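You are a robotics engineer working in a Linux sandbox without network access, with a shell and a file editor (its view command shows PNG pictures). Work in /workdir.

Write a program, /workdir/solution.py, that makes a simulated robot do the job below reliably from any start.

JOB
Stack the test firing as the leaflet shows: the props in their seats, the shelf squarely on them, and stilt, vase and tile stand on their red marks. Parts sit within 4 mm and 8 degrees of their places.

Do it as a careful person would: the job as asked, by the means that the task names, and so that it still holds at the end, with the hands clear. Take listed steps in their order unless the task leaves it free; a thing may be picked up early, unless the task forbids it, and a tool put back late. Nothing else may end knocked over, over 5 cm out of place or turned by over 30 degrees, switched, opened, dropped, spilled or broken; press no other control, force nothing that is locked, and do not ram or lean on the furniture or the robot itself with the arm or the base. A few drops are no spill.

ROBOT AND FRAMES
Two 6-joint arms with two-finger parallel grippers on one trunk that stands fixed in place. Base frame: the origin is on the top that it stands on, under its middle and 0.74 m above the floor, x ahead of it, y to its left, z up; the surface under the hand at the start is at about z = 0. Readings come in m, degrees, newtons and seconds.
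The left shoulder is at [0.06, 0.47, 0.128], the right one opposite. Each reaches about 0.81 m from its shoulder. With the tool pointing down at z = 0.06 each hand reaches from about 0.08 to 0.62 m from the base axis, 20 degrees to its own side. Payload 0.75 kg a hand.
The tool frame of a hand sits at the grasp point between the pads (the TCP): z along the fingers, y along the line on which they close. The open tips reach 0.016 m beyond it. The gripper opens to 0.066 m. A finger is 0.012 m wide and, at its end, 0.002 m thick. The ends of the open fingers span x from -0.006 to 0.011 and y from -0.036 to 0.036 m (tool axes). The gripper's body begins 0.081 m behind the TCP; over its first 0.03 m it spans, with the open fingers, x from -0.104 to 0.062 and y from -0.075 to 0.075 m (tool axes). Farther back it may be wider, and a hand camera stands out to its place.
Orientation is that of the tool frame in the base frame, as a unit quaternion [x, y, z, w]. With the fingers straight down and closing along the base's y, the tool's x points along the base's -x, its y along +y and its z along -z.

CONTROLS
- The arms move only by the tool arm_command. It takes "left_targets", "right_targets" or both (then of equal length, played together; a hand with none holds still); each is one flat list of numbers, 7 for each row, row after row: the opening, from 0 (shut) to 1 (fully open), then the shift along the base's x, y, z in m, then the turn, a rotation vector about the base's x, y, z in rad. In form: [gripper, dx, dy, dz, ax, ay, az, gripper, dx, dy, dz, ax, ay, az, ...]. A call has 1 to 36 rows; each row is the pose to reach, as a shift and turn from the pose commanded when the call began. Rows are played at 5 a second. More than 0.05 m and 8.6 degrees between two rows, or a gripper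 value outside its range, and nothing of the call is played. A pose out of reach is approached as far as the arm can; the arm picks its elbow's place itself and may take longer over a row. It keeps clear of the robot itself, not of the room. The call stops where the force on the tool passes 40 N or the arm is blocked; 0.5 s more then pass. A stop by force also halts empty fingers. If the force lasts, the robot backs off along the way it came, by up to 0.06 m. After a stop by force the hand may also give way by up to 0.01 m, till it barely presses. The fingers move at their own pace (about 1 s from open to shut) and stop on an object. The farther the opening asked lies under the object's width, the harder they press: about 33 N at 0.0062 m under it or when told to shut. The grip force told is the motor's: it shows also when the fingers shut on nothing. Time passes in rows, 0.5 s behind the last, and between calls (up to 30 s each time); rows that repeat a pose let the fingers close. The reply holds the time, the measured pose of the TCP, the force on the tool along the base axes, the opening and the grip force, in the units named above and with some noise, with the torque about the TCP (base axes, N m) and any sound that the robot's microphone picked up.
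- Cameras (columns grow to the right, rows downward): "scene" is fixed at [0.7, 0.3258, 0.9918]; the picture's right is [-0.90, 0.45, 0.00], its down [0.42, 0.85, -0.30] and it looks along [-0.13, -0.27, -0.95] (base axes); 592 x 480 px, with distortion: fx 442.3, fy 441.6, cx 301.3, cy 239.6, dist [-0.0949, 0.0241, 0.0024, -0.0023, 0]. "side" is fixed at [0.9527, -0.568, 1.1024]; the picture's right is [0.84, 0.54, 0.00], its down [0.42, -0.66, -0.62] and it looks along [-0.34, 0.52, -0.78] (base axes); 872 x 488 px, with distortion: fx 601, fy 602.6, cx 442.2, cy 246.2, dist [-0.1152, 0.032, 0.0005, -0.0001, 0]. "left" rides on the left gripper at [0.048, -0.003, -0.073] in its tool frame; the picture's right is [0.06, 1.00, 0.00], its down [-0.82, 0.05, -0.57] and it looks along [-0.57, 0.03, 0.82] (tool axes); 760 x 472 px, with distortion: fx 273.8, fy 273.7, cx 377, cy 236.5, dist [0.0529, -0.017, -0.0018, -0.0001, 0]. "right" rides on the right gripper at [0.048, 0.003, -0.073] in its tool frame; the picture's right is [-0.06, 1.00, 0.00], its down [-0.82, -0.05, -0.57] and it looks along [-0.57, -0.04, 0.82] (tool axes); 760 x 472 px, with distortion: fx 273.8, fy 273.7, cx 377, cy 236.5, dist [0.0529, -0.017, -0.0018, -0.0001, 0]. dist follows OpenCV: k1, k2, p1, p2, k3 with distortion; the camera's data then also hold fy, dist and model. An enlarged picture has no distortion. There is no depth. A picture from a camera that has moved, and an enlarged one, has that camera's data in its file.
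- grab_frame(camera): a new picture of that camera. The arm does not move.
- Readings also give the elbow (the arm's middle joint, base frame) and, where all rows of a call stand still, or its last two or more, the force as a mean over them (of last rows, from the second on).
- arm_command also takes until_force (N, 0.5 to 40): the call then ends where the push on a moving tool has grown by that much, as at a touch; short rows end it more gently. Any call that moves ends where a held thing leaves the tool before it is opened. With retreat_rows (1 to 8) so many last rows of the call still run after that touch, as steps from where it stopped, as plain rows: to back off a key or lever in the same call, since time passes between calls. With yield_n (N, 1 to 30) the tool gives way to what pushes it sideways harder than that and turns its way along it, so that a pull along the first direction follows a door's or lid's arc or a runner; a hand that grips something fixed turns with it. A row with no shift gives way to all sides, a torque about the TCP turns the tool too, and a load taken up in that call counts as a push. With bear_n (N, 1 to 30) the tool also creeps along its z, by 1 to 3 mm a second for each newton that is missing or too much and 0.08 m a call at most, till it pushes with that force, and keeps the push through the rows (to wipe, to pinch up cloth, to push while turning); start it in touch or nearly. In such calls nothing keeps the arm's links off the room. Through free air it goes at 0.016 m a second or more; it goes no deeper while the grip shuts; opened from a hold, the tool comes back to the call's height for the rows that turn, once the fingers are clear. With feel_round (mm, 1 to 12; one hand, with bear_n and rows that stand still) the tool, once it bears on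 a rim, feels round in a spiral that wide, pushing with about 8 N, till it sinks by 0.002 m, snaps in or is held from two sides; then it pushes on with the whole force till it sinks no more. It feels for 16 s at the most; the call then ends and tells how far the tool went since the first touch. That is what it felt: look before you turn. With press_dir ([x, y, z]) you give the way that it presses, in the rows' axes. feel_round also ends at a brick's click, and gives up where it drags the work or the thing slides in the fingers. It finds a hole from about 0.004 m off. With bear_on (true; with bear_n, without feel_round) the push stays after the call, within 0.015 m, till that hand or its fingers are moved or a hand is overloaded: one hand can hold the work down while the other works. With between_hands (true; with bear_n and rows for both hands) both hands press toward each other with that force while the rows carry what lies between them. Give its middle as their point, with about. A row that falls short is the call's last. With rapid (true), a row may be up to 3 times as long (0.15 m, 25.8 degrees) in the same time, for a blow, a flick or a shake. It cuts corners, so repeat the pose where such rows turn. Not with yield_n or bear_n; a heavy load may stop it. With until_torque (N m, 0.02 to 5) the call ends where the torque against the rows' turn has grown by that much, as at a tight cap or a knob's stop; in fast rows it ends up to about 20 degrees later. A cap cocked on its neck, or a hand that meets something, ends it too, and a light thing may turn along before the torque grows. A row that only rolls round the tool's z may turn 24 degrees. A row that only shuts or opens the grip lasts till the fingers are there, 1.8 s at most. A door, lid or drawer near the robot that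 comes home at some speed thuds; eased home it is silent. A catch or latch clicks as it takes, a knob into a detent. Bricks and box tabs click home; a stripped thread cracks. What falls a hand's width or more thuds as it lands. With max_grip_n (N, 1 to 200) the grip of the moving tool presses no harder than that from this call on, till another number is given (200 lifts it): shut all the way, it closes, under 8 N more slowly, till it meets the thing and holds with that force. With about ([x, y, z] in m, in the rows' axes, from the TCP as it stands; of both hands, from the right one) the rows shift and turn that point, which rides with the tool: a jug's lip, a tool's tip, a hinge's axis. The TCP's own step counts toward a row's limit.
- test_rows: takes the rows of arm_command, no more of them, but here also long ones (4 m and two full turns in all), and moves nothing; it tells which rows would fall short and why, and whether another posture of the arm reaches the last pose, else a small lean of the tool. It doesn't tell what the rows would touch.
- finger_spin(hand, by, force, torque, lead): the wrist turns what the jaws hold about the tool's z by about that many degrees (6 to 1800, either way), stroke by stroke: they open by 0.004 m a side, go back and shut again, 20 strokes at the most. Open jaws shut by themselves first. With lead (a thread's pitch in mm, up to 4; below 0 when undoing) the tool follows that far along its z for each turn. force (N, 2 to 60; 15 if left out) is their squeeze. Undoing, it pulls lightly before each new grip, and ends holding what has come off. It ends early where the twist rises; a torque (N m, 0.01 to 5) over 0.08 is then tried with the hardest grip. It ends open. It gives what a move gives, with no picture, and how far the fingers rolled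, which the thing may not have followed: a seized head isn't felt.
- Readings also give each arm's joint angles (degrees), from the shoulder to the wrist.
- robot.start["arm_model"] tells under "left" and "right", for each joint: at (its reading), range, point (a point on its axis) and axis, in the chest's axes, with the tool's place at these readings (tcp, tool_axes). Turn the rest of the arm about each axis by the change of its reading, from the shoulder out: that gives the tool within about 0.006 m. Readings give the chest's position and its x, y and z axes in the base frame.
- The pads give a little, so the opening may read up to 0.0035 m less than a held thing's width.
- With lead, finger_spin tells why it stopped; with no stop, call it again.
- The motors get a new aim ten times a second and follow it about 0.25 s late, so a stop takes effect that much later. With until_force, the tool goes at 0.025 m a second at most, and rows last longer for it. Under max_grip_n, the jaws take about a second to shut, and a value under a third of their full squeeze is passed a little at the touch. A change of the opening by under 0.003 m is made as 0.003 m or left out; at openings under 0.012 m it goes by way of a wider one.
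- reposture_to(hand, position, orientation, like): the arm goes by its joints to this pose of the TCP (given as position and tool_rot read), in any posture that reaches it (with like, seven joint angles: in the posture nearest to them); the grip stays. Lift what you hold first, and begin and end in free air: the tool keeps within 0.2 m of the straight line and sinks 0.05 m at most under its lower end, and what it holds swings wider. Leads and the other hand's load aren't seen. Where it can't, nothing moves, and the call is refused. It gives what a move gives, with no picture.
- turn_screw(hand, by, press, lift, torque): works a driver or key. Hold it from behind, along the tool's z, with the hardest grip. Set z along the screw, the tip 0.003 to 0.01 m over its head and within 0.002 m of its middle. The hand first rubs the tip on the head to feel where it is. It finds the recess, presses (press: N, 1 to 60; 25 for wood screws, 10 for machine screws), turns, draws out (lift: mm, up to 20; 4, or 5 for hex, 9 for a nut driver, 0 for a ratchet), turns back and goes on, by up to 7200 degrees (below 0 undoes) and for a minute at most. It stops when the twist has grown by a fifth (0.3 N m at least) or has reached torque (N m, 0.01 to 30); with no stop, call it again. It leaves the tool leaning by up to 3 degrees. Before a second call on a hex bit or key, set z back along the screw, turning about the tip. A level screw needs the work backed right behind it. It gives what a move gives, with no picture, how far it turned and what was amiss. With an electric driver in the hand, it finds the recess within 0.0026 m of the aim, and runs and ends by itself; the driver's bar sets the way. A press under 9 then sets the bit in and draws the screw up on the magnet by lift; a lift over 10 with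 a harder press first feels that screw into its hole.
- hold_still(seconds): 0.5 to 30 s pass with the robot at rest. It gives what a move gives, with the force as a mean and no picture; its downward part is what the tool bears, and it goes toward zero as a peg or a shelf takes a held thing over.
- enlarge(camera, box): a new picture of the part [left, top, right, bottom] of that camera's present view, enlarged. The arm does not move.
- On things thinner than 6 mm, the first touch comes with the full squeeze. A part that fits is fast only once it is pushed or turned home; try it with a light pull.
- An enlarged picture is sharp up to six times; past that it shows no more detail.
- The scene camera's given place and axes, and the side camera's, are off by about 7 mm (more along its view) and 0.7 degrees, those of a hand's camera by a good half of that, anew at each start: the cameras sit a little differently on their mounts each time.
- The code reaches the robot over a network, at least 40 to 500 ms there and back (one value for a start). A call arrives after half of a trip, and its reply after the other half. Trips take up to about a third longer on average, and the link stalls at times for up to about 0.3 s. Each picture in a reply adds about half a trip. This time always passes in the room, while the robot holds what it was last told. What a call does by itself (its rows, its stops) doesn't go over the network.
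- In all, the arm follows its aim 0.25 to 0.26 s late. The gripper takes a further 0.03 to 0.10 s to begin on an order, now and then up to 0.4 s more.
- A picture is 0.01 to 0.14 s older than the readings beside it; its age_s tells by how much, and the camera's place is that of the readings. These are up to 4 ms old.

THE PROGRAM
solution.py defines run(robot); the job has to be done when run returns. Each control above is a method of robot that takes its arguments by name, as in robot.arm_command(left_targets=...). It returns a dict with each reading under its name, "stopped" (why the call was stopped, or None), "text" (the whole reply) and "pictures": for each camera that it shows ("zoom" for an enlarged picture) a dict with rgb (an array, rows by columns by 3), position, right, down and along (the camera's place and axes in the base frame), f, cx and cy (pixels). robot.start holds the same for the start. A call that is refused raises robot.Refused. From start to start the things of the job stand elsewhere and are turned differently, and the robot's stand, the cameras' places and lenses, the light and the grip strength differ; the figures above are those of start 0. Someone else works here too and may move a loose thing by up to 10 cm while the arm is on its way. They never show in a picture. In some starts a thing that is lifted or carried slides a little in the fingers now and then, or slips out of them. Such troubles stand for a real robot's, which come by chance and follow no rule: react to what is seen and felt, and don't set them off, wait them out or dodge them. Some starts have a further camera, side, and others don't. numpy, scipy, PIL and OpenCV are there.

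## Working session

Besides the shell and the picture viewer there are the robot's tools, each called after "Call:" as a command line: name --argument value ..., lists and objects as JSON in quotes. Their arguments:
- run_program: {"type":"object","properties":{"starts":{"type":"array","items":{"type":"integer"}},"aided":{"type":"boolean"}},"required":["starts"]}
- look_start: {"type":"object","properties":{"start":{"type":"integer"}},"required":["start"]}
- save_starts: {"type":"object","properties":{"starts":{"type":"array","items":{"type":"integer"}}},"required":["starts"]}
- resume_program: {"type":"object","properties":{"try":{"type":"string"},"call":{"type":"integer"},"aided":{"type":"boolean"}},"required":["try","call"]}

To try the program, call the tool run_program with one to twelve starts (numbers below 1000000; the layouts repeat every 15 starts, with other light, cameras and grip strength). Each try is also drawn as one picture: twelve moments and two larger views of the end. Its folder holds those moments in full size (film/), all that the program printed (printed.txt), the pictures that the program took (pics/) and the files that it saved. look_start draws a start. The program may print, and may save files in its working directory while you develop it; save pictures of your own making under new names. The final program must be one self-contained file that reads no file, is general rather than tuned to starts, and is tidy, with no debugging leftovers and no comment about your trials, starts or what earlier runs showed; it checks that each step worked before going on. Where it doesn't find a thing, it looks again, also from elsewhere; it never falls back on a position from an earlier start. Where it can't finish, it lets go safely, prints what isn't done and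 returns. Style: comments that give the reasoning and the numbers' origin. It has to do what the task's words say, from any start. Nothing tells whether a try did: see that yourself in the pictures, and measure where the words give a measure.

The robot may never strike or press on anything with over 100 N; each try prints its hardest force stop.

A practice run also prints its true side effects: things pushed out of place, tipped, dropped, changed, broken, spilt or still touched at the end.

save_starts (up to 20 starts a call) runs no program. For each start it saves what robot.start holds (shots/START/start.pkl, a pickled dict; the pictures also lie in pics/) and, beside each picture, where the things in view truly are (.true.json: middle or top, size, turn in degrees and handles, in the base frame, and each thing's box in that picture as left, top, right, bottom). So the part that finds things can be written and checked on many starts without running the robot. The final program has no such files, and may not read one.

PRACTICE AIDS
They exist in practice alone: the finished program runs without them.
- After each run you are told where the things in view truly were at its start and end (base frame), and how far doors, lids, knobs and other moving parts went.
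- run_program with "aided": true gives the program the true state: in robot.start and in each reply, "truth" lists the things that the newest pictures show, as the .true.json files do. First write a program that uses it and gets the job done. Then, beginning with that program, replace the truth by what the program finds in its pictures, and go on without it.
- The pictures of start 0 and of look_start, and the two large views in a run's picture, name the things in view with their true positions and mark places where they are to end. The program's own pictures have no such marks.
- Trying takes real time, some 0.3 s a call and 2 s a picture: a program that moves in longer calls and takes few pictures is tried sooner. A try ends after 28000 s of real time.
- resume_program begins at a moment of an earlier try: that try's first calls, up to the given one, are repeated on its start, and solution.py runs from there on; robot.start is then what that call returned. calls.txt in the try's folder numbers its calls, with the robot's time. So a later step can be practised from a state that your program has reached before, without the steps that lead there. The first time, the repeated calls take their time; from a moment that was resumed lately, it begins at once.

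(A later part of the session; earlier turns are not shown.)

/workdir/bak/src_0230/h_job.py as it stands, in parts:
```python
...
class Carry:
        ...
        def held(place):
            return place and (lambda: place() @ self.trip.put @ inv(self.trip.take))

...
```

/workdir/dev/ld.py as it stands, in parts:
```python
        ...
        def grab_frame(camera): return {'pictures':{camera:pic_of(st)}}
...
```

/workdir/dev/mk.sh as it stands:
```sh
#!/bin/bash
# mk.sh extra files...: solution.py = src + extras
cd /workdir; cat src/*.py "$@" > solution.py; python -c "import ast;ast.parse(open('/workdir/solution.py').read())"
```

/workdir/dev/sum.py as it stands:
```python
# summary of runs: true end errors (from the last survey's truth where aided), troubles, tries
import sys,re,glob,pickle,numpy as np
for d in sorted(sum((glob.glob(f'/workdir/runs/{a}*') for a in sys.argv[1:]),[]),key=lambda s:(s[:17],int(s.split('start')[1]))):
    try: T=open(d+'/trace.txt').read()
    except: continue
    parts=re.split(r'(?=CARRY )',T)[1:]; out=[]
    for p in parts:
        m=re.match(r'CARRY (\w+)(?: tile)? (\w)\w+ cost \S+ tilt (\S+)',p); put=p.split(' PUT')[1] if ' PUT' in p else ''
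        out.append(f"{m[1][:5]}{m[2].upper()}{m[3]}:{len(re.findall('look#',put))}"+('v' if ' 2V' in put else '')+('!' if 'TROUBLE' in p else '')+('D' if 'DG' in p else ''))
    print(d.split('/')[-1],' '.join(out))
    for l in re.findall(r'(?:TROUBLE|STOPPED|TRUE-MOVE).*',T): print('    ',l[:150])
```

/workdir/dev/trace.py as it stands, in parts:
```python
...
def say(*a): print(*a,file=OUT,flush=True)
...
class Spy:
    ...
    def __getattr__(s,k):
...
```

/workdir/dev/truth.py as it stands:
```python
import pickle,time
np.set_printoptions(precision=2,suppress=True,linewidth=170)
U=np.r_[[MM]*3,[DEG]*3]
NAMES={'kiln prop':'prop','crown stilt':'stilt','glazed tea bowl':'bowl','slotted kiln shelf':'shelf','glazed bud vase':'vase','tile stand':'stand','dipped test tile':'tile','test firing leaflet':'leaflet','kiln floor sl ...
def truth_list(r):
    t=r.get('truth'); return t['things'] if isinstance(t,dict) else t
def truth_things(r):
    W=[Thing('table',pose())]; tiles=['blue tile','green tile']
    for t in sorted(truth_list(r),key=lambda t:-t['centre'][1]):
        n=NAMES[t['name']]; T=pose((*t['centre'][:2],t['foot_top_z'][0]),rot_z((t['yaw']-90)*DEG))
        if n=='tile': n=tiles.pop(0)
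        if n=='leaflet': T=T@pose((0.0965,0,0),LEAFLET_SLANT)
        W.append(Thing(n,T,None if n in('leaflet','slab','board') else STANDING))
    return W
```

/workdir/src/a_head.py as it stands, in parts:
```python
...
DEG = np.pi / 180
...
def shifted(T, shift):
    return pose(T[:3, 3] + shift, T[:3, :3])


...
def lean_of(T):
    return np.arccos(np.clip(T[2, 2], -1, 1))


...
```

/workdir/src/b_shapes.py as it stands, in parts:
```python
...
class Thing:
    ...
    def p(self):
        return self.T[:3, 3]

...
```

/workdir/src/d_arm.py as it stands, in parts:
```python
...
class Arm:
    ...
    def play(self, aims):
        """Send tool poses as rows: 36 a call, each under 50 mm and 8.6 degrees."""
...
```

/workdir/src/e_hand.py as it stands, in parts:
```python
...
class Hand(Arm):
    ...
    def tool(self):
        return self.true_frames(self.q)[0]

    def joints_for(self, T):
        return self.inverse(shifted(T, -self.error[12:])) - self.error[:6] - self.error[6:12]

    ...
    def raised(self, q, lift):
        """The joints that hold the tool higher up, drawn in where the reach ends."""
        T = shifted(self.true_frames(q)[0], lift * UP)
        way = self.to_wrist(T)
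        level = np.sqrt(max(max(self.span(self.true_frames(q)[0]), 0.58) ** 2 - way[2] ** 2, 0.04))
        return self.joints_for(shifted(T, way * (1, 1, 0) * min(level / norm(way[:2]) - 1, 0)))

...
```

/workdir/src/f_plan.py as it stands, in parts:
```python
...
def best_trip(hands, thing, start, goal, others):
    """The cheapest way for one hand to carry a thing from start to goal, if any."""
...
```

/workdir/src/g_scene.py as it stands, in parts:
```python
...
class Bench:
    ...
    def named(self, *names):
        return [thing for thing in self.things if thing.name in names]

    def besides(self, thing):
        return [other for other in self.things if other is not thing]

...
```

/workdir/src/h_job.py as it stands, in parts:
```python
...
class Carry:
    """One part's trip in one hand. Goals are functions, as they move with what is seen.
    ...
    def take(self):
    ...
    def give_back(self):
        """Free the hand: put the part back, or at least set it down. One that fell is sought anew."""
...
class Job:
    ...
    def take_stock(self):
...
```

Call:
run_program --starts '[25,38,16,21,27,18]' --aided true

```text
start 25: the program ran to its end; ended at 932 s after 444 calls; force stops 0; side effects: none; picture: runs/035_start25/film.png
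truly, at the start (base frame, m): kiln prop middle [0.54, -0.305, 0.044], turned 90.0 degrees; kiln prop middle [0.528, -0.243, 0.044], turned 90.0 degrees; kiln prop middle [0.54, -0.181, 0.044], turned 90.0 degrees; crown stilt middle [0.54, 0.15, 0.019], turned 90.0 degrees; glazed tea bowl middle [0.54, 0.245, 0.03], turned 90.0 degrees; slotted kiln shelf middle [0.4, 0.225, 0.047], turned 90.0 degrees; glazed bud vase middle [0.385, -0.3, 0.047], turned 90.0 degrees; tile stand middle [0.457, -0.21, 0.021], turned 90.0 degrees; dipped test tile middle [0.37, -0.16, 0.042], turned 90.0 degrees; dipped test tile middle [0.37, -0.22, 0.042], turned 90.0 degrees; test firing leaflet middle [0.186, 0.094, 0.133], turned 92.0 degrees; kiln floor slab middle [0.435, -0.01, 0.027], turned 90.0 degrees; kiln ware board middle [0.455, -0.01, 0.021], turned 90.0 degrees
truly, at the end (base frame, m): kiln prop middle [0.477, -0.073, 0.07], turned 20.0 degrees; kiln prop middle [0.389, -0.009, 0.07], turned -159.0 degrees; kiln prop middle [0.478, 0.052, 0.07], turned -138.0 degrees; crown stilt middle [0.453, -0.009, 0.049], turned 88.0 degrees; glazed tea bowl middle [0.454, -0.011, 0.074], turned 70.0 degrees; slotted kiln shelf middle [0.436, -0.011, 0.107], turned 90.0 degrees; glazed bud vase middle [0.399, -0.01, 0.147], turned -150.0 degrees; tile stand middle [0.475, -0.011, 0.121], turned 89.0 degrees; dipped test tile middle [0.474, -0.029, 0.142], turned 90.0 degrees; dipped test tile middle [0.476, 0.007, 0.142], turned 89.0 degrees
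Looking again, since the stilt is not where it was.
looks 101 real 720 cpu 150

start 38: the program ran to its end; ended at 763 s after 404 calls; force stops 0; side effects: none; picture: runs/035_start38/film.png
truly, at the start (base frame, m): kiln prop middle [0.54, -0.205, 0.044], turned 90.0 degrees; kiln prop middle [0.528, -0.143, 0.044], turned 90.0 degrees; kiln prop middle [0.54, -0.081, 0.044], turned 90.0 degrees; crown stilt middle [0.54, 0.25, 0.019], turned 90.0 degrees; glazed tea bowl middle [0.54, 0.345, 0.03], turned 90.0 degrees; slotted kiln shelf middle [0.4, 0.325, 0.047], turned 90.0 degrees; glazed bud vase middle [0.385, -0.2, 0.047], turned 90.0 degrees; tile stand middle [0.457, -0.11, 0.021], turned 90.0 degrees; dipped test tile middle [0.37, -0.06, 0.042], turned 90.0 degrees; dipped test tile middle [0.37, -0.12, 0.042], turned 90.0 degrees; test firing leaflet middle [0.164, 0.157, 0.133], turned 91.0 degrees; kiln floor slab middle [0.435, 0.09, 0.027], turned 90.0 degrees; kiln ware board middle [0.455, 0.09, 0.021], turned 90.0 degrees
truly, at the end (base frame, m): kiln prop middle [0.477, 0.028, 0.07], turned 171.0 degrees; kiln prop middle [0.389, 0.09, 0.07], turned 172.0 degrees; kiln prop middle [0.477, 0.152, 0.07], turned -178.0 degrees; crown stilt middle [0.452, 0.09, 0.049], turned -149.0 degrees; glazed tea bowl middle [0.453, 0.09, 0.074], turned 160.0 degrees; slotted kiln shelf middle [0.435, 0.091, 0.107], turned 90.0 degrees; glazed bud vase middle [0.399, 0.09, 0.147], turned 0.0 degrees; tile stand middle [0.476, 0.092, 0.121], turned 91.0 degrees; dipped test tile middle [0.475, 0.074, 0.142], turned 90.0 degrees; dipped test tile middle [0.476, 0.11, 0.142], turned 91.0 degrees; test firing leaflet middle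 [0.164, 0.157, 0.133], turned 91.0 degrees
looks 103 real 633 cpu 124

start 16: the program ran to its end; ended at 861 s after 460 calls; force stops 0; side effects: none; picture: runs/035_start16/film.png
truly, at the start (base frame, m): kiln prop middle [0.54, -0.205, 0.044], turned 90.0 degrees; kiln prop middle [0.528, -0.143, 0.044], turned 90.0 degrees; kiln prop middle [0.54, -0.081, 0.044], turned 90.0 degrees; crown stilt middle [0.54, 0.25, 0.019], turned 90.0 degrees; glazed tea bowl middle [0.54, 0.345, 0.03], turned 90.0 degrees; slotted kiln shelf middle [0.4, 0.325, 0.047], turned 90.0 degrees; glazed bud vase middle [0.385, -0.2, 0.047], turned 90.0 degrees; tile stand middle [0.457, -0.11, 0.021], turned 90.0 degrees; dipped test tile middle [0.37, -0.06, 0.042], turned 90.0 degrees; dipped test tile middle [0.37, -0.12, 0.042], turned 90.0 degrees; test firing leaflet middle [0.19, 0.134, 0.133], turned 88.0 degrees; kiln floor slab middle [0.435, 0.09, 0.027], turned 90.0 degrees; kiln ware board middle [0.455, 0.09, 0.021], turned 90.0 degrees
truly, at the end (base frame, m): kiln prop middle [0.388, 0.09, 0.07], turned 93.0 degrees; kiln prop middle [0.478, 0.029, 0.07], turned 82.0 degrees; kiln prop middle [0.478, 0.152, 0.07], turned 109.0 degrees; crown stilt middle [0.454, 0.089, 0.049], turned -149.0 degrees; glazed tea bowl middle [0.453, 0.089, 0.074], turned 74.0 degrees; slotted kiln shelf middle [0.436, 0.09, 0.107], turned 90.0 degrees; glazed bud vase middle [0.399, 0.089, 0.147], turned 60.0 degrees; tile stand middle [0.477, 0.091, 0.121], turned 90.0 degrees; dipped test tile middle [0.477, 0.073, 0.142], turned 90.0 degrees; dipped test tile middle [0.476, 0.11, 0.142], turned 90.0 degrees
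Looking again, since the bowl is not where it was.
looks 109 real 723 cpu 152

start 21: the program ran to its end; ended at 760 s after 389 calls; force stops 0; side effects: none; picture: runs/035_start21/film.png
truly, at the start (base frame, m): kiln prop middle [0.54, -0.205, 0.044], turned 90.0 degrees; kiln prop middle [0.528, -0.143, 0.044], turned 90.0 degrees; kiln prop middle [0.54, -0.081, 0.044], turned 90.0 degrees; crown stilt middle [0.54, 0.25, 0.019], turned 90.0 degrees; glazed tea bowl middle [0.54, 0.345, 0.03], turned 90.0 degrees; slotted kiln shelf middle [0.4, 0.325, 0.047], turned 90.0 degrees; glazed bud vase middle [0.385, -0.2, 0.047], turned 90.0 degrees; tile stand middle [0.457, -0.11, 0.021], turned 90.0 degrees; dipped test tile middle [0.37, -0.06, 0.042], turned 90.0 degrees; dipped test tile middle [0.37, -0.12, 0.042], turned 90.0 degrees; test firing leaflet middle [0.174, 0.041, 0.133], turned 85.0 degrees; kiln floor slab middle [0.435, 0.09, 0.027], turned 90.0 degrees; kiln ware board middle [0.455, 0.09, 0.021], turned 90.0 degrees
truly, at the end (base frame, m): kiln prop middle [0.478, 0.028, 0.07], turned 150.0 degrees; kiln prop middle [0.388, 0.09, 0.07], turned 143.0 degrees; kiln prop middle [0.477, 0.152, 0.07], turned 120.0 degrees; crown stilt middle [0.454, 0.09, 0.049], turned -149.0 degrees; glazed tea bowl middle [0.454, 0.088, 0.074], turned 89.0 degrees; slotted kiln shelf middle [0.436, 0.09, 0.107], turned 90.0 degrees; glazed bud vase middle [0.398, 0.089, 0.147], turned -70.0 degrees; tile stand middle [0.475, 0.09, 0.121], turned 91.0 degrees; dipped test tile middle [0.475, 0.072, 0.142], turned 91.0 degrees; dipped test tile middle [0.475, 0.108, 0.142], turned 90.0 degrees
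looks 95 real 590 cpu 103

start 27: the program ran to its end; ended at 782 s after 425 calls; force stops 0; side effects: none; picture: runs/035_start27/film.png
truly, at the start (base frame, m): kiln prop middle [0.54, -0.205, 0.044], turned 90.0 degrees; kiln prop middle [0.528, -0.143, 0.044], turned 90.0 degrees; kiln prop middle [0.54, -0.081, 0.044], turned 90.0 degrees; crown stilt middle [0.54, 0.25, 0.019], turned 90.0 degrees; glazed tea bowl middle [0.54, 0.345, 0.03], turned 90.0 degrees; slotted kiln shelf middle [0.4, 0.325, 0.047], turned 90.0 degrees; glazed bud vase middle [0.385, -0.2, 0.047], turned 90.0 degrees; tile stand middle [0.457, -0.11, 0.021], turned 90.0 degrees; dipped test tile middle [0.37, -0.06, 0.042], turned 90.0 degrees; dipped test tile middle [0.37, -0.12, 0.042], turned 90.0 degrees; test firing leaflet middle [0.176, 0.074, 0.133], turned 86.0 degrees; kiln floor slab middle [0.435, 0.09, 0.027], turned 90.0 degrees; kiln ware board middle [0.455, 0.09, 0.021], turned 90.0 degrees
truly, at the end (base frame, m): kiln prop middle [0.388, 0.09, 0.07], turned 60.0 degrees; kiln prop middle [0.477, 0.028, 0.07], turned 70.0 degrees; kiln prop middle [0.477, 0.152, 0.07], turned 90.0 degrees; crown stilt middle [0.453, 0.091, 0.049], turned -29.0 degrees; glazed tea bowl middle [0.453, 0.091, 0.074], turned -137.0 degrees; slotted kiln shelf middle [0.436, 0.09, 0.107], turned 90.0 degrees; glazed bud vase middle [0.399, 0.091, 0.147], turned 50.0 degrees; tile stand middle [0.477, 0.091, 0.121], turned 90.0 degrees; dipped test tile middle [0.477, 0.073, 0.142], turned 89.0 degrees; dipped test tile middle [0.477, 0.108, 0.142], turned 90.0 degrees
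Looking again, since the bowl is not where it was.
looks 103 real 616 cpu 109

start 18: the program ran to its end; ended at 778 s after 416 calls; force stops 0; side effects: none; picture: runs/035_start18/film.png
truly, at the start (base frame, m): kiln prop middle [0.54, -0.205, 0.044], turned 90.0 degrees; kiln prop middle [0.528, -0.143, 0.044], turned 90.0 degrees; kiln prop middle [0.54, -0.081, 0.044], turned 90.0 degrees; crown stilt middle [0.54, 0.25, 0.019], turned 90.0 degrees; glazed tea bowl middle [0.54, 0.345, 0.03], turned 90.0 degrees; slotted kiln shelf middle [0.4, 0.325, 0.047], turned 90.0 degrees; glazed bud vase middle [0.385, -0.2, 0.047], turned 90.0 degrees; tile stand middle [0.457, -0.11, 0.021], turned 90.0 degrees; dipped test tile middle [0.37, -0.06, 0.042], turned 90.0 degrees; dipped test tile middle [0.37, -0.12, 0.042], turned 90.0 degrees; test firing leaflet middle [0.167, 0.009, 0.133], turned 89.0 degrees; kiln floor slab middle [0.435, 0.09, 0.027], turned 90.0 degrees; kiln ware board middle [0.455, 0.09, 0.021], turned 90.0 degrees
truly, at the end (base frame, m): kiln prop middle [0.478, 0.028, 0.07], turned 157.0 degrees; kiln prop middle [0.388, 0.09, 0.07], turned 180.0 degrees; kiln prop middle [0.478, 0.152, 0.07], turned 110.0 degrees; crown stilt middle [0.454, 0.089, 0.049], turned -149.0 degrees; glazed tea bowl middle [0.455, 0.089, 0.074], turned -59.0 degrees; slotted kiln shelf middle [0.436, 0.09, 0.107], turned 90.0 degrees; glazed bud vase middle [0.399, 0.09, 0.147], turned -10.0 degrees; tile stand middle [0.476, 0.091, 0.121], turned 91.0 degrees; dipped test tile middle [0.476, 0.073, 0.142], turned 90.0 degrees; dipped test tile middle [0.476, 0.109, 0.142], turned 91.0 degrees
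looks 103 real 658 cpu 128
```

```bash
cd /workdir && cp -r src bak/src_035 && python dev/sum.py 035 | grep -v "TRUE-MOVE \(kiln floor\|kiln ware\|test fir\)" | cut -c1-220; grep -h -B1 "TROUBLE the bowl" runs/035_start{16,27}/trace.txt | cut -c1-260; for d in runs/035*; do grep -h -E "look#[0-5] " $d/trace.txt | awk '{printf "%s ", $5}'; echo; done
```

```text
035_start16 stiltL-10:4v bowlL-10:0! bowlL10:4v propR-20:6v propL-10:5v propR30:5v propR30:5v shelfL10:4v vaseR40:6v standR50:6v greenR70:7vD blueR60:5v
     TRUE-MOVE glazed tea bowl [0.5  0.26 0.03] yaw 104.0 tilt 0 t 154
     TROUBLE the bowl is not where it was
035_start18 stiltL0:5 bowlL-10:5v propR20:5 propL10:6 propR30:7v propR30:5 shelfL10:4v vaseR40:7v standR50:4v greenL30:5v blueR60:5v
035_start21 stiltL0:4v bowlL-10:4v propR-20:4v propL-10:5v propR30:5v propR30:6v shelfL10:4v vaseR40:4v standR50:4v greenL30:5v blueR50:5v
035_start25 stiltL20:0! stiltL20:4 bowlL-20:6v propR-10:4 propL20:5D propR10:5 propR-10:5 shelfL30:4v vaseR-20:6v standR-30:4v greenR40:5 blueR-30:5
     TRUE-MOVE crown stilt [0.57 0.09 0.02] yaw 89.0 tilt 0 t 123
     TROUBLE the stilt is not where it was
     TRUE-MOVE tile stand [ 0.47 -0.01  0.12] yaw 89.0 tilt 0 t 913
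035_start27 stiltL0:4v bowlL-10:0! bowlL10:6 propR-20:6v propL-10:5v propR-30:5v propR30:5v shelfL10:4v vaseR40:6v standR50:6v greenL30:5v blueR60:5v
     TRUE-MOVE glazed tea bowl [0.53 0.27 0.03] yaw 94.0 tilt 0 t 145
     TROUBLE the bowl is not where it was
035_start38 stiltL0:5v bowlL-10:4v propR-20:4v propL-20:5v propR-30:5v propR-30:5v shelfL-10:4v vaseR40:6v standR50:6v greenR70:8v blueR60:5v
  look#15 t154 l sh 0.58 corr [ 0.15 -0.12  0.09  0.05 -0.02 -0.04] cpu 5.9 | bowl 177 0.00 e [36.  83.2  0.1] 0.0 tl 0   LOW bowl:177:0.00
TROUBLE the bowl is not where it was
--
  look#14 t145 l sh 0.77 corr [ 1.09  0.46  0.28 -0.02  0.14  0.16] cpu 0.3 | bowl 135 0.00 e [15.  75.5  0. ] -0.0 tl 0   LOW bowl:135:0.00
TROUBLE the bowl is not where it was
0.97 0.98 0.94 0.94 0.94 0.93 
0.97 0.97 0.98 0.92 0.94 0.92 
0.97 0.96 0.94 0.95 0.96 0.95 
0.97 0.97 0.96 0.94 0.94 0.93 
0.97 0.96 0.95 0.97 0.95 0.94 
0.96 0.96 0.91 0.96 0.95 0.94 
```

```bash
cd /workdir && cat > dev/drop.py <<'E'
# development only: let parts go during their first travel
DROP={}   # name -> row
_travel=Hand.travel
def travel(h,q):
    if not (h.held and DROP.get(h.held.name)): return _travel(h,q)
    row=DROP[h.held.name].pop(0); spy=h.robot; real=spy.__getattr__('arm_command'); name=h.held.name; w=h.width
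    def cmd(**kw):
        (key,v),=kw.items(); v=np.reshape(v,(-1,7))[:row+3].copy(); v[row:,0]=min((w+0.012)/0.066,1); r=real(**{key:v.ravel().tolist()})
        return {**r,'stopped':'dev drop'}
    spy.arm_command=cmd
    try: _travel(h,q)
    except Trouble:
        del spy.__dict__['arm_command']; z=h.held.p[2]; h.play([h.aimed]*8); spy.grab_frame(camera='scene')
        ts=[t for t in spy.truth if NAMES[t['name']]==name.split()[-1]]
        say(f"DROPPED {name} row {row} z {z:.3f} "+' '.join(f"{np.array(t['centre']).round(3).tolist()} y{t['yaw']} t{t['tilt']}" for t in ts)); raise
Hand.travel=travel
E
cat > dev/droponly.py <<'E'
def _only(job):
    rng=np.random.default_rng(int(abs(job.bench.robot.start['left_position'][0])*1e5)); b=job.bench
    job.take_stock()
    for name in ['green tile','vase','prop','blue tile','prop','stand','bowl','stilt','shelf','vase','prop']:
        try:
            parts=[p for p in b.named(name) if p.upright]
            trips=[best_trip(job.hands,p,p.T,p.T,b.besides(p)) for p in parts]
            trip=min(trips,key=lambda t:t.cost,default=None)
            if not trip or not trip.hand: say('SKIP',name); continue
            DROP[name]=[int(rng.integers(2,9))]; c=Carry(trip,False); FOCUS[0]=trip.thing; h=trip.hand
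            try:
                c.take(); way=b.named('slab')[0].p-h.tool[:3,3]; way[2]=0
                h.travel(h.raised(h.joints_for(shifted(h.tool,way*0.5)),0.07))
            except Trouble: c.give_back()
            job.take_stock()
            say('FOUND',name,[((p.middle-b.named('slab')[0].p+(0.435,0.09,0.012)).round(3).tolist(),round(lean_of(p.T)/DEG)) for p in b.named(name)])
        except Trouble: pass
Job.run=_only
E
dev/mk.sh dev/truth.py dev/trace.py dev/drop.py dev/droponly.py
```

```text
(no output)
```

Call:
run_program --starts '[2,5,7,9]' --aided true

```text
start 2: the program ran to its end; ended at 636 s after 365 calls; force stops 0; side effects: none; picture: runs/036_start2/film.png
truly, at the start (base frame, m): kiln prop middle [0.54, -0.205, 0.044], turned 90.0 degrees; kiln prop middle [0.528, -0.143, 0.044], turned 90.0 degrees; kiln prop middle [0.54, -0.081, 0.044], turned 90.0 degrees; crown stilt middle [0.54, 0.25, 0.019], turned 90.0 degrees; glazed tea bowl middle [0.54, 0.345, 0.03], turned 90.0 degrees; slotted kiln shelf middle [0.4, 0.325, 0.047], turned 90.0 degrees; glazed bud vase middle [0.385, -0.2, 0.047], turned 90.0 degrees; tile stand middle [0.457, -0.11, 0.021], turned 90.0 degrees; dipped test tile middle [0.37, -0.06, 0.042], turned 90.0 degrees; dipped test tile middle [0.37, -0.12, 0.042], turned 90.0 degrees; test firing leaflet middle [0.167, 0.078, 0.133], turned 93.0 degrees; kiln floor slab middle [0.435, 0.09, 0.027], turned 90.0 degrees; kiln ware board middle [0.455, 0.09, 0.021], turned 90.0 degrees
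truly, at the end (base frame, m): kiln prop middle [0.514, -0.222, 0.044], turned 74.0 degrees; kiln prop middle [0.528, -0.143, 0.044], turned 90.0 degrees; kiln prop middle [0.54, -0.081, 0.044], turned 90.0 degrees; crown stilt middle [0.548, 0.234, 0.019], turned 84.0 degrees; glazed tea bowl middle [0.528, 0.279, 0.03], turned 82.0 degrees; slotted kiln shelf middle [0.4, 0.32, 0.047], turned 90.0 degrees; glazed bud vase middle [0.398, -0.172, 0.047], turned 80.0 degrees; tile stand middle [0.447, -0.098, 0.021], turned 89.0 degrees; dipped test tile middle [0.332, -0.046, 0.016], turned -34.0 degrees; dipped test tile middle [0.37, -0.12, 0.042], turned 90.0 degrees
looks 44 real 356 cpu 61

start 5: the program ran to its end; ended at 1014 s after 540 calls; force stops 0; side effects: none; picture: runs/036_start5/film.png
truly, at the start (base frame, m): kiln prop middle [0.54, -0.205, 0.044], turned 90.0 degrees; kiln prop middle [0.528, -0.143, 0.044], turned 90.0 degrees; kiln prop middle [0.54, -0.081, 0.044], turned 90.0 degrees; crown stilt middle [0.54, 0.25, 0.019], turned 90.0 degrees; glazed tea bowl middle [0.54, 0.345, 0.03], turned 90.0 degrees; slotted kiln shelf middle [0.4, 0.325, 0.047], turned 90.0 degrees; glazed bud vase middle [0.385, -0.2, 0.047], turned 90.0 degrees; tile stand middle [0.457, -0.11, 0.021], turned 90.0 degrees; dipped test tile middle [0.37, -0.06, 0.042], turned 90.0 degrees; dipped test tile middle [0.37, -0.12, 0.042], turned 90.0 degrees; test firing leaflet middle [0.168, 0.058, 0.133], turned 87.0 degrees; kiln floor slab middle [0.435, 0.09, 0.027], turned 90.0 degrees; kiln ware board middle [0.455, 0.09, 0.021], turned 90.0 degrees
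truly, at the end (base frame, m): kiln prop middle [0.541, -0.206, 0.044], turned 90.0 degrees; kiln prop middle [0.528, -0.143, 0.044], turned 90.0 degrees; kiln prop middle [0.54, -0.081, 0.044], turned 90.0 degrees; crown stilt middle [0.539, 0.251, 0.019], turned 86.0 degrees; glazed tea bowl middle [0.54, 0.345, 0.03], turned 88.0 degrees; slotted kiln shelf middle [0.398, 0.326, 0.047], turned 90.0 degrees; glazed bud vase middle [0.385, -0.199, 0.047], turned 90.0 degrees; tile stand middle [0.457, -0.11, 0.021], turned 90.0 degrees; dipped test tile middle [0.371, -0.06, 0.042], turned 90.0 degrees; dipped test tile middle [0.369, -0.107, 0.039], turned 90.0 degrees
looks 66 real 793 cpu 336

start 7: the program ran to its end; ended at 887 s after 488 calls; force stops 0; side effects: none; picture: runs/036_start7/film.png
truly, at the start (base frame, m): kiln prop middle [0.54, -0.205, 0.044], turned 90.0 degrees; kiln prop middle [0.528, -0.143, 0.044], turned 90.0 degrees; kiln prop middle [0.54, -0.081, 0.044], turned 90.0 degrees; crown stilt middle [0.54, 0.25, 0.019], turned 90.0 degrees; glazed tea bowl middle [0.54, 0.345, 0.03], turned 90.0 degrees; slotted kiln shelf middle [0.4, 0.325, 0.047], turned 90.0 degrees; glazed bud vase middle [0.385, -0.2, 0.047], turned 90.0 degrees; tile stand middle [0.457, -0.11, 0.021], turned 90.0 degrees; dipped test tile middle [0.37, -0.06, 0.042], turned 90.0 degrees; dipped test tile middle [0.37, -0.12, 0.042], turned 90.0 degrees; test firing leaflet middle [0.188, 0.105, 0.133], turned 90.0 degrees; kiln floor slab middle [0.435, 0.09, 0.027], turned 90.0 degrees; kiln ware board middle [0.455, 0.09, 0.021], turned 90.0 degrees
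truly, at the end (base frame, m): kiln prop middle [0.534, -0.191, 0.044], turned 86.0 degrees; kiln prop middle [0.528, -0.143, 0.044], turned 90.0 degrees; kiln prop middle [0.54, -0.081, 0.044], turned 90.0 degrees; crown stilt middle [0.54, 0.249, 0.019], turned 97.0 degrees; glazed tea bowl middle [0.536, 0.331, 0.03], turned 97.0 degrees; slotted kiln shelf middle [0.412, 0.272, 0.047], turned 91.0 degrees; glazed bud vase middle [0.383, -0.199, 0.047], turned 83.0 degrees; tile stand middle [0.457, -0.111, 0.021], turned 90.0 degrees; dipped test tile middle [0.371, -0.06, 0.042], turned 90.0 degrees; dipped test tile middle [0.37, -0.125, 0.044], turned 90.0 degrees
looks 54 real 727 cpu 326

start 9: the program ran to its end; ended at 678 s after 387 calls; force stops 0; side effects: none; picture: runs/036_start9/film.png
truly, at the start (base frame, m): kiln prop middle [0.54, -0.205, 0.044], turned 90.0 degrees; kiln prop middle [0.528, -0.143, 0.044], turned 90.0 degrees; kiln prop middle [0.54, -0.081, 0.044], turned 90.0 degrees; crown stilt middle [0.54, 0.25, 0.019], turned 90.0 degrees; glazed tea bowl middle [0.54, 0.345, 0.03], turned 90.0 degrees; slotted kiln shelf middle [0.4, 0.325, 0.047], turned 90.0 degrees; glazed bud vase middle [0.385, -0.2, 0.047], turned 90.0 degrees; tile stand middle [0.457, -0.11, 0.021], turned 90.0 degrees; dipped test tile middle [0.37, -0.06, 0.042], turned 90.0 degrees; dipped test tile middle [0.37, -0.12, 0.042], turned 90.0 degrees; test firing leaflet middle [0.178, 0.063, 0.133], turned 86.0 degrees; kiln floor slab middle [0.435, 0.09, 0.027], turned 90.0 degrees; kiln ware board middle [0.455, 0.09, 0.021], turned 90.0 degrees
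truly, at the end (base frame, m): kiln prop middle [0.543, -0.207, 0.044], turned 91.0 degrees; kiln prop middle [0.528, -0.143, 0.044], turned 90.0 degrees; kiln prop middle [0.54, -0.081, 0.044], turned 90.0 degrees; crown stilt middle [0.531, 0.24, 0.019], turned 90.0 degrees; glazed tea bowl middle [0.539, 0.346, 0.03], turned 82.0 degrees; slotted kiln shelf middle [0.397, 0.327, 0.047], turned 90.0 degrees; glazed bud vase middle [0.384, -0.201, 0.047], turned 87.0 degrees; tile stand middle [0.457, -0.11, 0.021], turned 90.0 degrees; dipped test tile middle [0.369, -0.06, 0.042], turned 90.0 degrees; dipped test tile middle [0.37, -0.12, 0.042], turned 90.0 degrees
looks 75 real 415 cpu 66
```

```bash
cd /workdir; wc -l src/*; grep -E "DROPPED|FOUND|SKIP|SURVEY|TROUBLE" runs/036_start*/trace.txt | cut -c1-220 | head -80
```

```text
  103 src/a_head.py
  283 src/b_shapes.py
  341 src/c_vision.py
  173 src/d_arm.py
  299 src/e_hand.py
  151 src/f_plan.py
  256 src/g_scene.py
  389 src/h_job.py
 1995 total
runs/036_start2/trace.txt:SURVEY#0 cpu 9 z10 missing [] new  
runs/036_start2/trace.txt:TROUBLE the right arm stopped: dev drop
runs/036_start2/trace.txt:DROPPED green tile row 5 z 0.103 [0.37, -0.06, 0.042] y90.0 t0 [0.37, -0.12, 0.042] y90.0 t0
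runs/036_start2/trace.txt:SURVEY#1 cpu 1 z4 missing [] new ['green tile'] 
runs/036_start2/trace.txt:FOUND green tile [([0.369, -0.118, 0.042], 0)]
runs/036_start2/trace.txt:TROUBLE the right arm stopped: dev drop
runs/036_start2/trace.txt:DROPPED vase row 3 z 0.096 [0.386, -0.199, 0.047] y87.0 t0
runs/036_start2/trace.txt:SURVEY#2 cpu 2 z11 missing [] new ['vase'] 
runs/036_start2/trace.txt:FOUND vase [([0.384, -0.197, 0.047], 0)]
runs/036_start2/trace.txt:TROUBLE the right arm stopped: dev drop
runs/036_start2/trace.txt:DROPPED prop row 6 z 0.101 [0.517, -0.219, 0.044] y90.0 t0 [0.528, -0.143, 0.044] y90.0 t0 [0.54, -0.081, 0.044] y90.0 t0
runs/036_start2/trace.txt:SURVEY#3 cpu 2 z9 missing [] new ['prop'] 
runs/036_start2/trace.txt:FOUND prop [([0.538, -0.082, 0.044], 0), ([0.526, -0.143, 0.044], 0), ([0.514, -0.219, 0.044], 0)]
runs/036_start2/trace.txt:TROUBLE the right arm stopped: dev drop
runs/036_start2/trace.txt:DROPPED blue tile row 2 z 0.096 [0.332, -0.046, 0.016] y-34.0 t90 [0.37, -0.12, 0.042] y90.0 t0
runs/036_start2/trace.txt:SURVEY#4 cpu 4 z9 missing [] new ['blue tile'] 
runs/036_start2/trace.txt:FOUND blue tile [([0.332, -0.044, 0.016], 88)]
runs/036_start2/trace.txt:TROUBLE the right arm stopped: dev drop
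runs/036_start2/trace.txt:DROPPED prop row 5 z 0.098 [0.514, -0.222, 0.044] y81.0 t0 [0.528, -0.143, 0.044] y90.0 t0 [0.54, -0.081, 0.044] y90.0 t0
runs/036_start2/trace.txt:SURVEY#5 cpu 1 z10 missing [] new ['prop'] 
runs/036_start2/trace.txt:FOUND prop [([0.538, -0.082, 0.044], 0), ([0.526, -0.143, 0.044], 0), ([0.511, -0.222, 0.044], 0)]
runs/036_start2/trace.txt:TROUBLE the right arm stopped: dev drop
runs/036_start2/trace.txt:DROPPED stand row 7 z 0.102 [0.446, -0.098, 0.021] y89.0 t0
runs/036_start2/trace.txt:SURVEY#6 cpu 2 z11 missing [] new ['stand'] 
runs/036_start2/trace.txt:FOUND stand [([0.445, -0.097, 0.021], 0)]
runs/036_start2/trace.txt:TROUBLE the left arm stopped: dev drop
runs/036_start2/trace.txt:DROPPED bowl row 8 z 0.100 [0.521, 0.286, 0.035] y83.0 t15
runs/036_start2/trace.txt:SURVEY#7 cpu 5 z30 missing ['bowl'] new [] 
runs/036_start2/trace.txt:FOUND bowl []
runs/036_start2/trace.txt:TROUBLE the stilt is not between the fingers
runs/036_start2/trace.txt:SURVEY#8 cpu 2 z10 missing [] new ['bowl', 'stilt'] 
runs/036_start2/trace.txt:FOUND stilt [([0.549, 0.233, 0.019], 0)]
runs/036_start2/trace.txt:TROUBLE the left arm stopped: dev drop
runs/036_start2/trace.txt:DROPPED shelf row 5 z 0.113 [0.4, 0.32, 0.047] y90.0 t0
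runs/036_start2/trace.txt:SURVEY#9 cpu 1 z6 missing [] new ['shelf'] 
runs/036_start2/trace.txt:FOUND shelf [([0.402, 0.321, 0.047], 0)]
runs/036_start2/trace.txt:TROUBLE the right arm stopped: dev drop
runs/036_start2/trace.txt:DROPPED vase row 8 z 0.105 [0.398, -0.172, 0.047] y80.0 t0
runs/036_start2/trace.txt:SURVEY#10 cpu 2 z11 missing [] new ['vase'] 
runs/036_start2/trace.txt:FOUND vase [([0.396, -0.17, 0.047], 0)]
runs/036_start2/trace.txt:TROUBLE the right arm stopped: dev drop
runs/036_start2/trace.txt:DROPPED prop row 5 z 0.100 [0.514, -0.222, 0.044] y74.0 t0 [0.528, -0.143, 0.044] y90.0 t0 [0.54, -0.081, 0.044] y90.0 t0
runs/036_start2/trace.txt:SURVEY#11 cpu 2 z10 missing [] new ['prop'] 
runs/036_start2/trace.txt:FOUND prop [([0.538, -0.082, 0.044], 0), ([0.526, -0.144, 0.044], 0), ([0.511, -0.222, 0.044], 0)]
runs/036_start5/trace.txt:SURVEY#0 cpu 8 z9 missing [] new  
runs/036_start5/trace.txt:TROUBLE the right arm stopped: dev drop
runs/036_start5/trace.txt:DROPPED green tile row 5 z 0.104 [0.37, -0.06, 0.042] y90.0 t0 [0.37, -0.098, 0.039] y87.0 t90
runs/036_start5/trace.txt:SURVEY#1 cpu 30 z23 missing ['green tile'] new [] 
runs/036_start5/trace.txt:FOUND green tile []
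runs/036_start5/trace.txt:TROUBLE the right arm stopped: dev drop
runs/036_start5/trace.txt:DROPPED vase row 5 z 0.099 [0.385, -0.199, 0.047] y92.0 t0
runs/036_start5/trace.txt:SURVEY#2 cpu 23 z22 missing ['green tile'] new ['vase'] 
runs/036_start5/trace.txt:FOUND vase [([0.386, -0.199, 0.047], 0)]
runs/036_start5/trace.txt:TROUBLE the right arm cannot reach so far
runs/036_start5/trace.txt:DROPPED prop row 7 z 0.029 [0.54, -0.204, 0.063] y90.0 t0 [0.528, -0.143, 0.044] y90.0 t0 [0.54, -0.081, 0.044] y90.0 t0
runs/036_start5/trace.txt:SURVEY#3 cpu 26 z23 missing ['green tile'] new [] 
runs/036_start5/trace.txt:FOUND prop [([0.54, -0.081, 0.044], 0), ([0.528, -0.143, 0.044], 0), ([0.54, -0.205, 0.044], 0)]
runs/036_start5/trace.txt:TROUBLE the right arm cannot reach so far
runs/036_start5/trace.txt:DROPPED blue tile row 7 z 0.037 [0.37, -0.06, 0.063] y89.0 t0 [0.369, -0.099, 0.039] y84.0 t90
runs/036_start5/trace.txt:SURVEY#4 cpu 26 z23 missing ['green tile'] new [] 
runs/036_start5/trace.txt:FOUND blue tile [([0.371, -0.059, 0.042], 0)]
runs/036_start5/trace.txt:TROUBLE the right arm cannot reach so far
runs/036_start5/trace.txt:DROPPED prop row 5 z 0.034 [0.542, -0.204, 0.067] y90.0 t0 [0.528, -0.143, 0.044] y90.0 t0 [0.54, -0.081, 0.044] y90.0 t0
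runs/036_start5/trace.txt:SURVEY#5 cpu 31 z23 missing ['green tile'] new [] 
runs/036_start5/trace.txt:FOUND prop [([0.54, -0.081, 0.044], 0), ([0.528, -0.143, 0.044], 0), ([0.541, -0.205, 0.044], 0)]
runs/036_start5/trace.txt:TROUBLE the right arm cannot reach so far
runs/036_start5/trace.txt:DROPPED stand row 4 z 0.030 [0.456, -0.11, 0.041] y90.0 t0
runs/036_start5/trace.txt:SURVEY#6 cpu 26 z23 missing ['green tile'] new [] 
runs/036_start5/trace.txt:FOUND stand [([0.458, -0.11, 0.021], 0)]
runs/036_start5/trace.txt:TROUBLE the left arm stopped: dev drop
runs/036_start5/trace.txt:DROPPED bowl row 5 z 0.099 [0.54, 0.345, 0.03] y88.0 t0
runs/036_start5/trace.txt:SURVEY#7 cpu 21 z21 missing ['green tile'] new ['bowl'] 
runs/036_start5/trace.txt:FOUND bowl [([0.54, 0.345, 0.03], 0)]
runs/036_start5/trace.txt:TROUBLE the left arm stopped: dev drop
runs/036_start5/trace.txt:DROPPED stilt row 3 z 0.094 [0.539, 0.251, 0.019] y86.0 t0
runs/036_start5/trace.txt:SURVEY#8 cpu 22 z23 missing ['green tile'] new ['stilt'] 
runs/036_start5/trace.txt:FOUND stilt [([0.54, 0.251, 0.019], 0)]
runs/036_start5/trace.txt:TROUBLE the left arm stopped: dev drop
runs/036_start5/trace.txt:DROPPED shelf row 2 z 0.100 [0.398, 0.326, 0.047] y90.0 t0
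runs/036_start5/trace.txt:SURVEY#9 cpu 28 z21 missing ['green tile'] new ['shelf'] 
```

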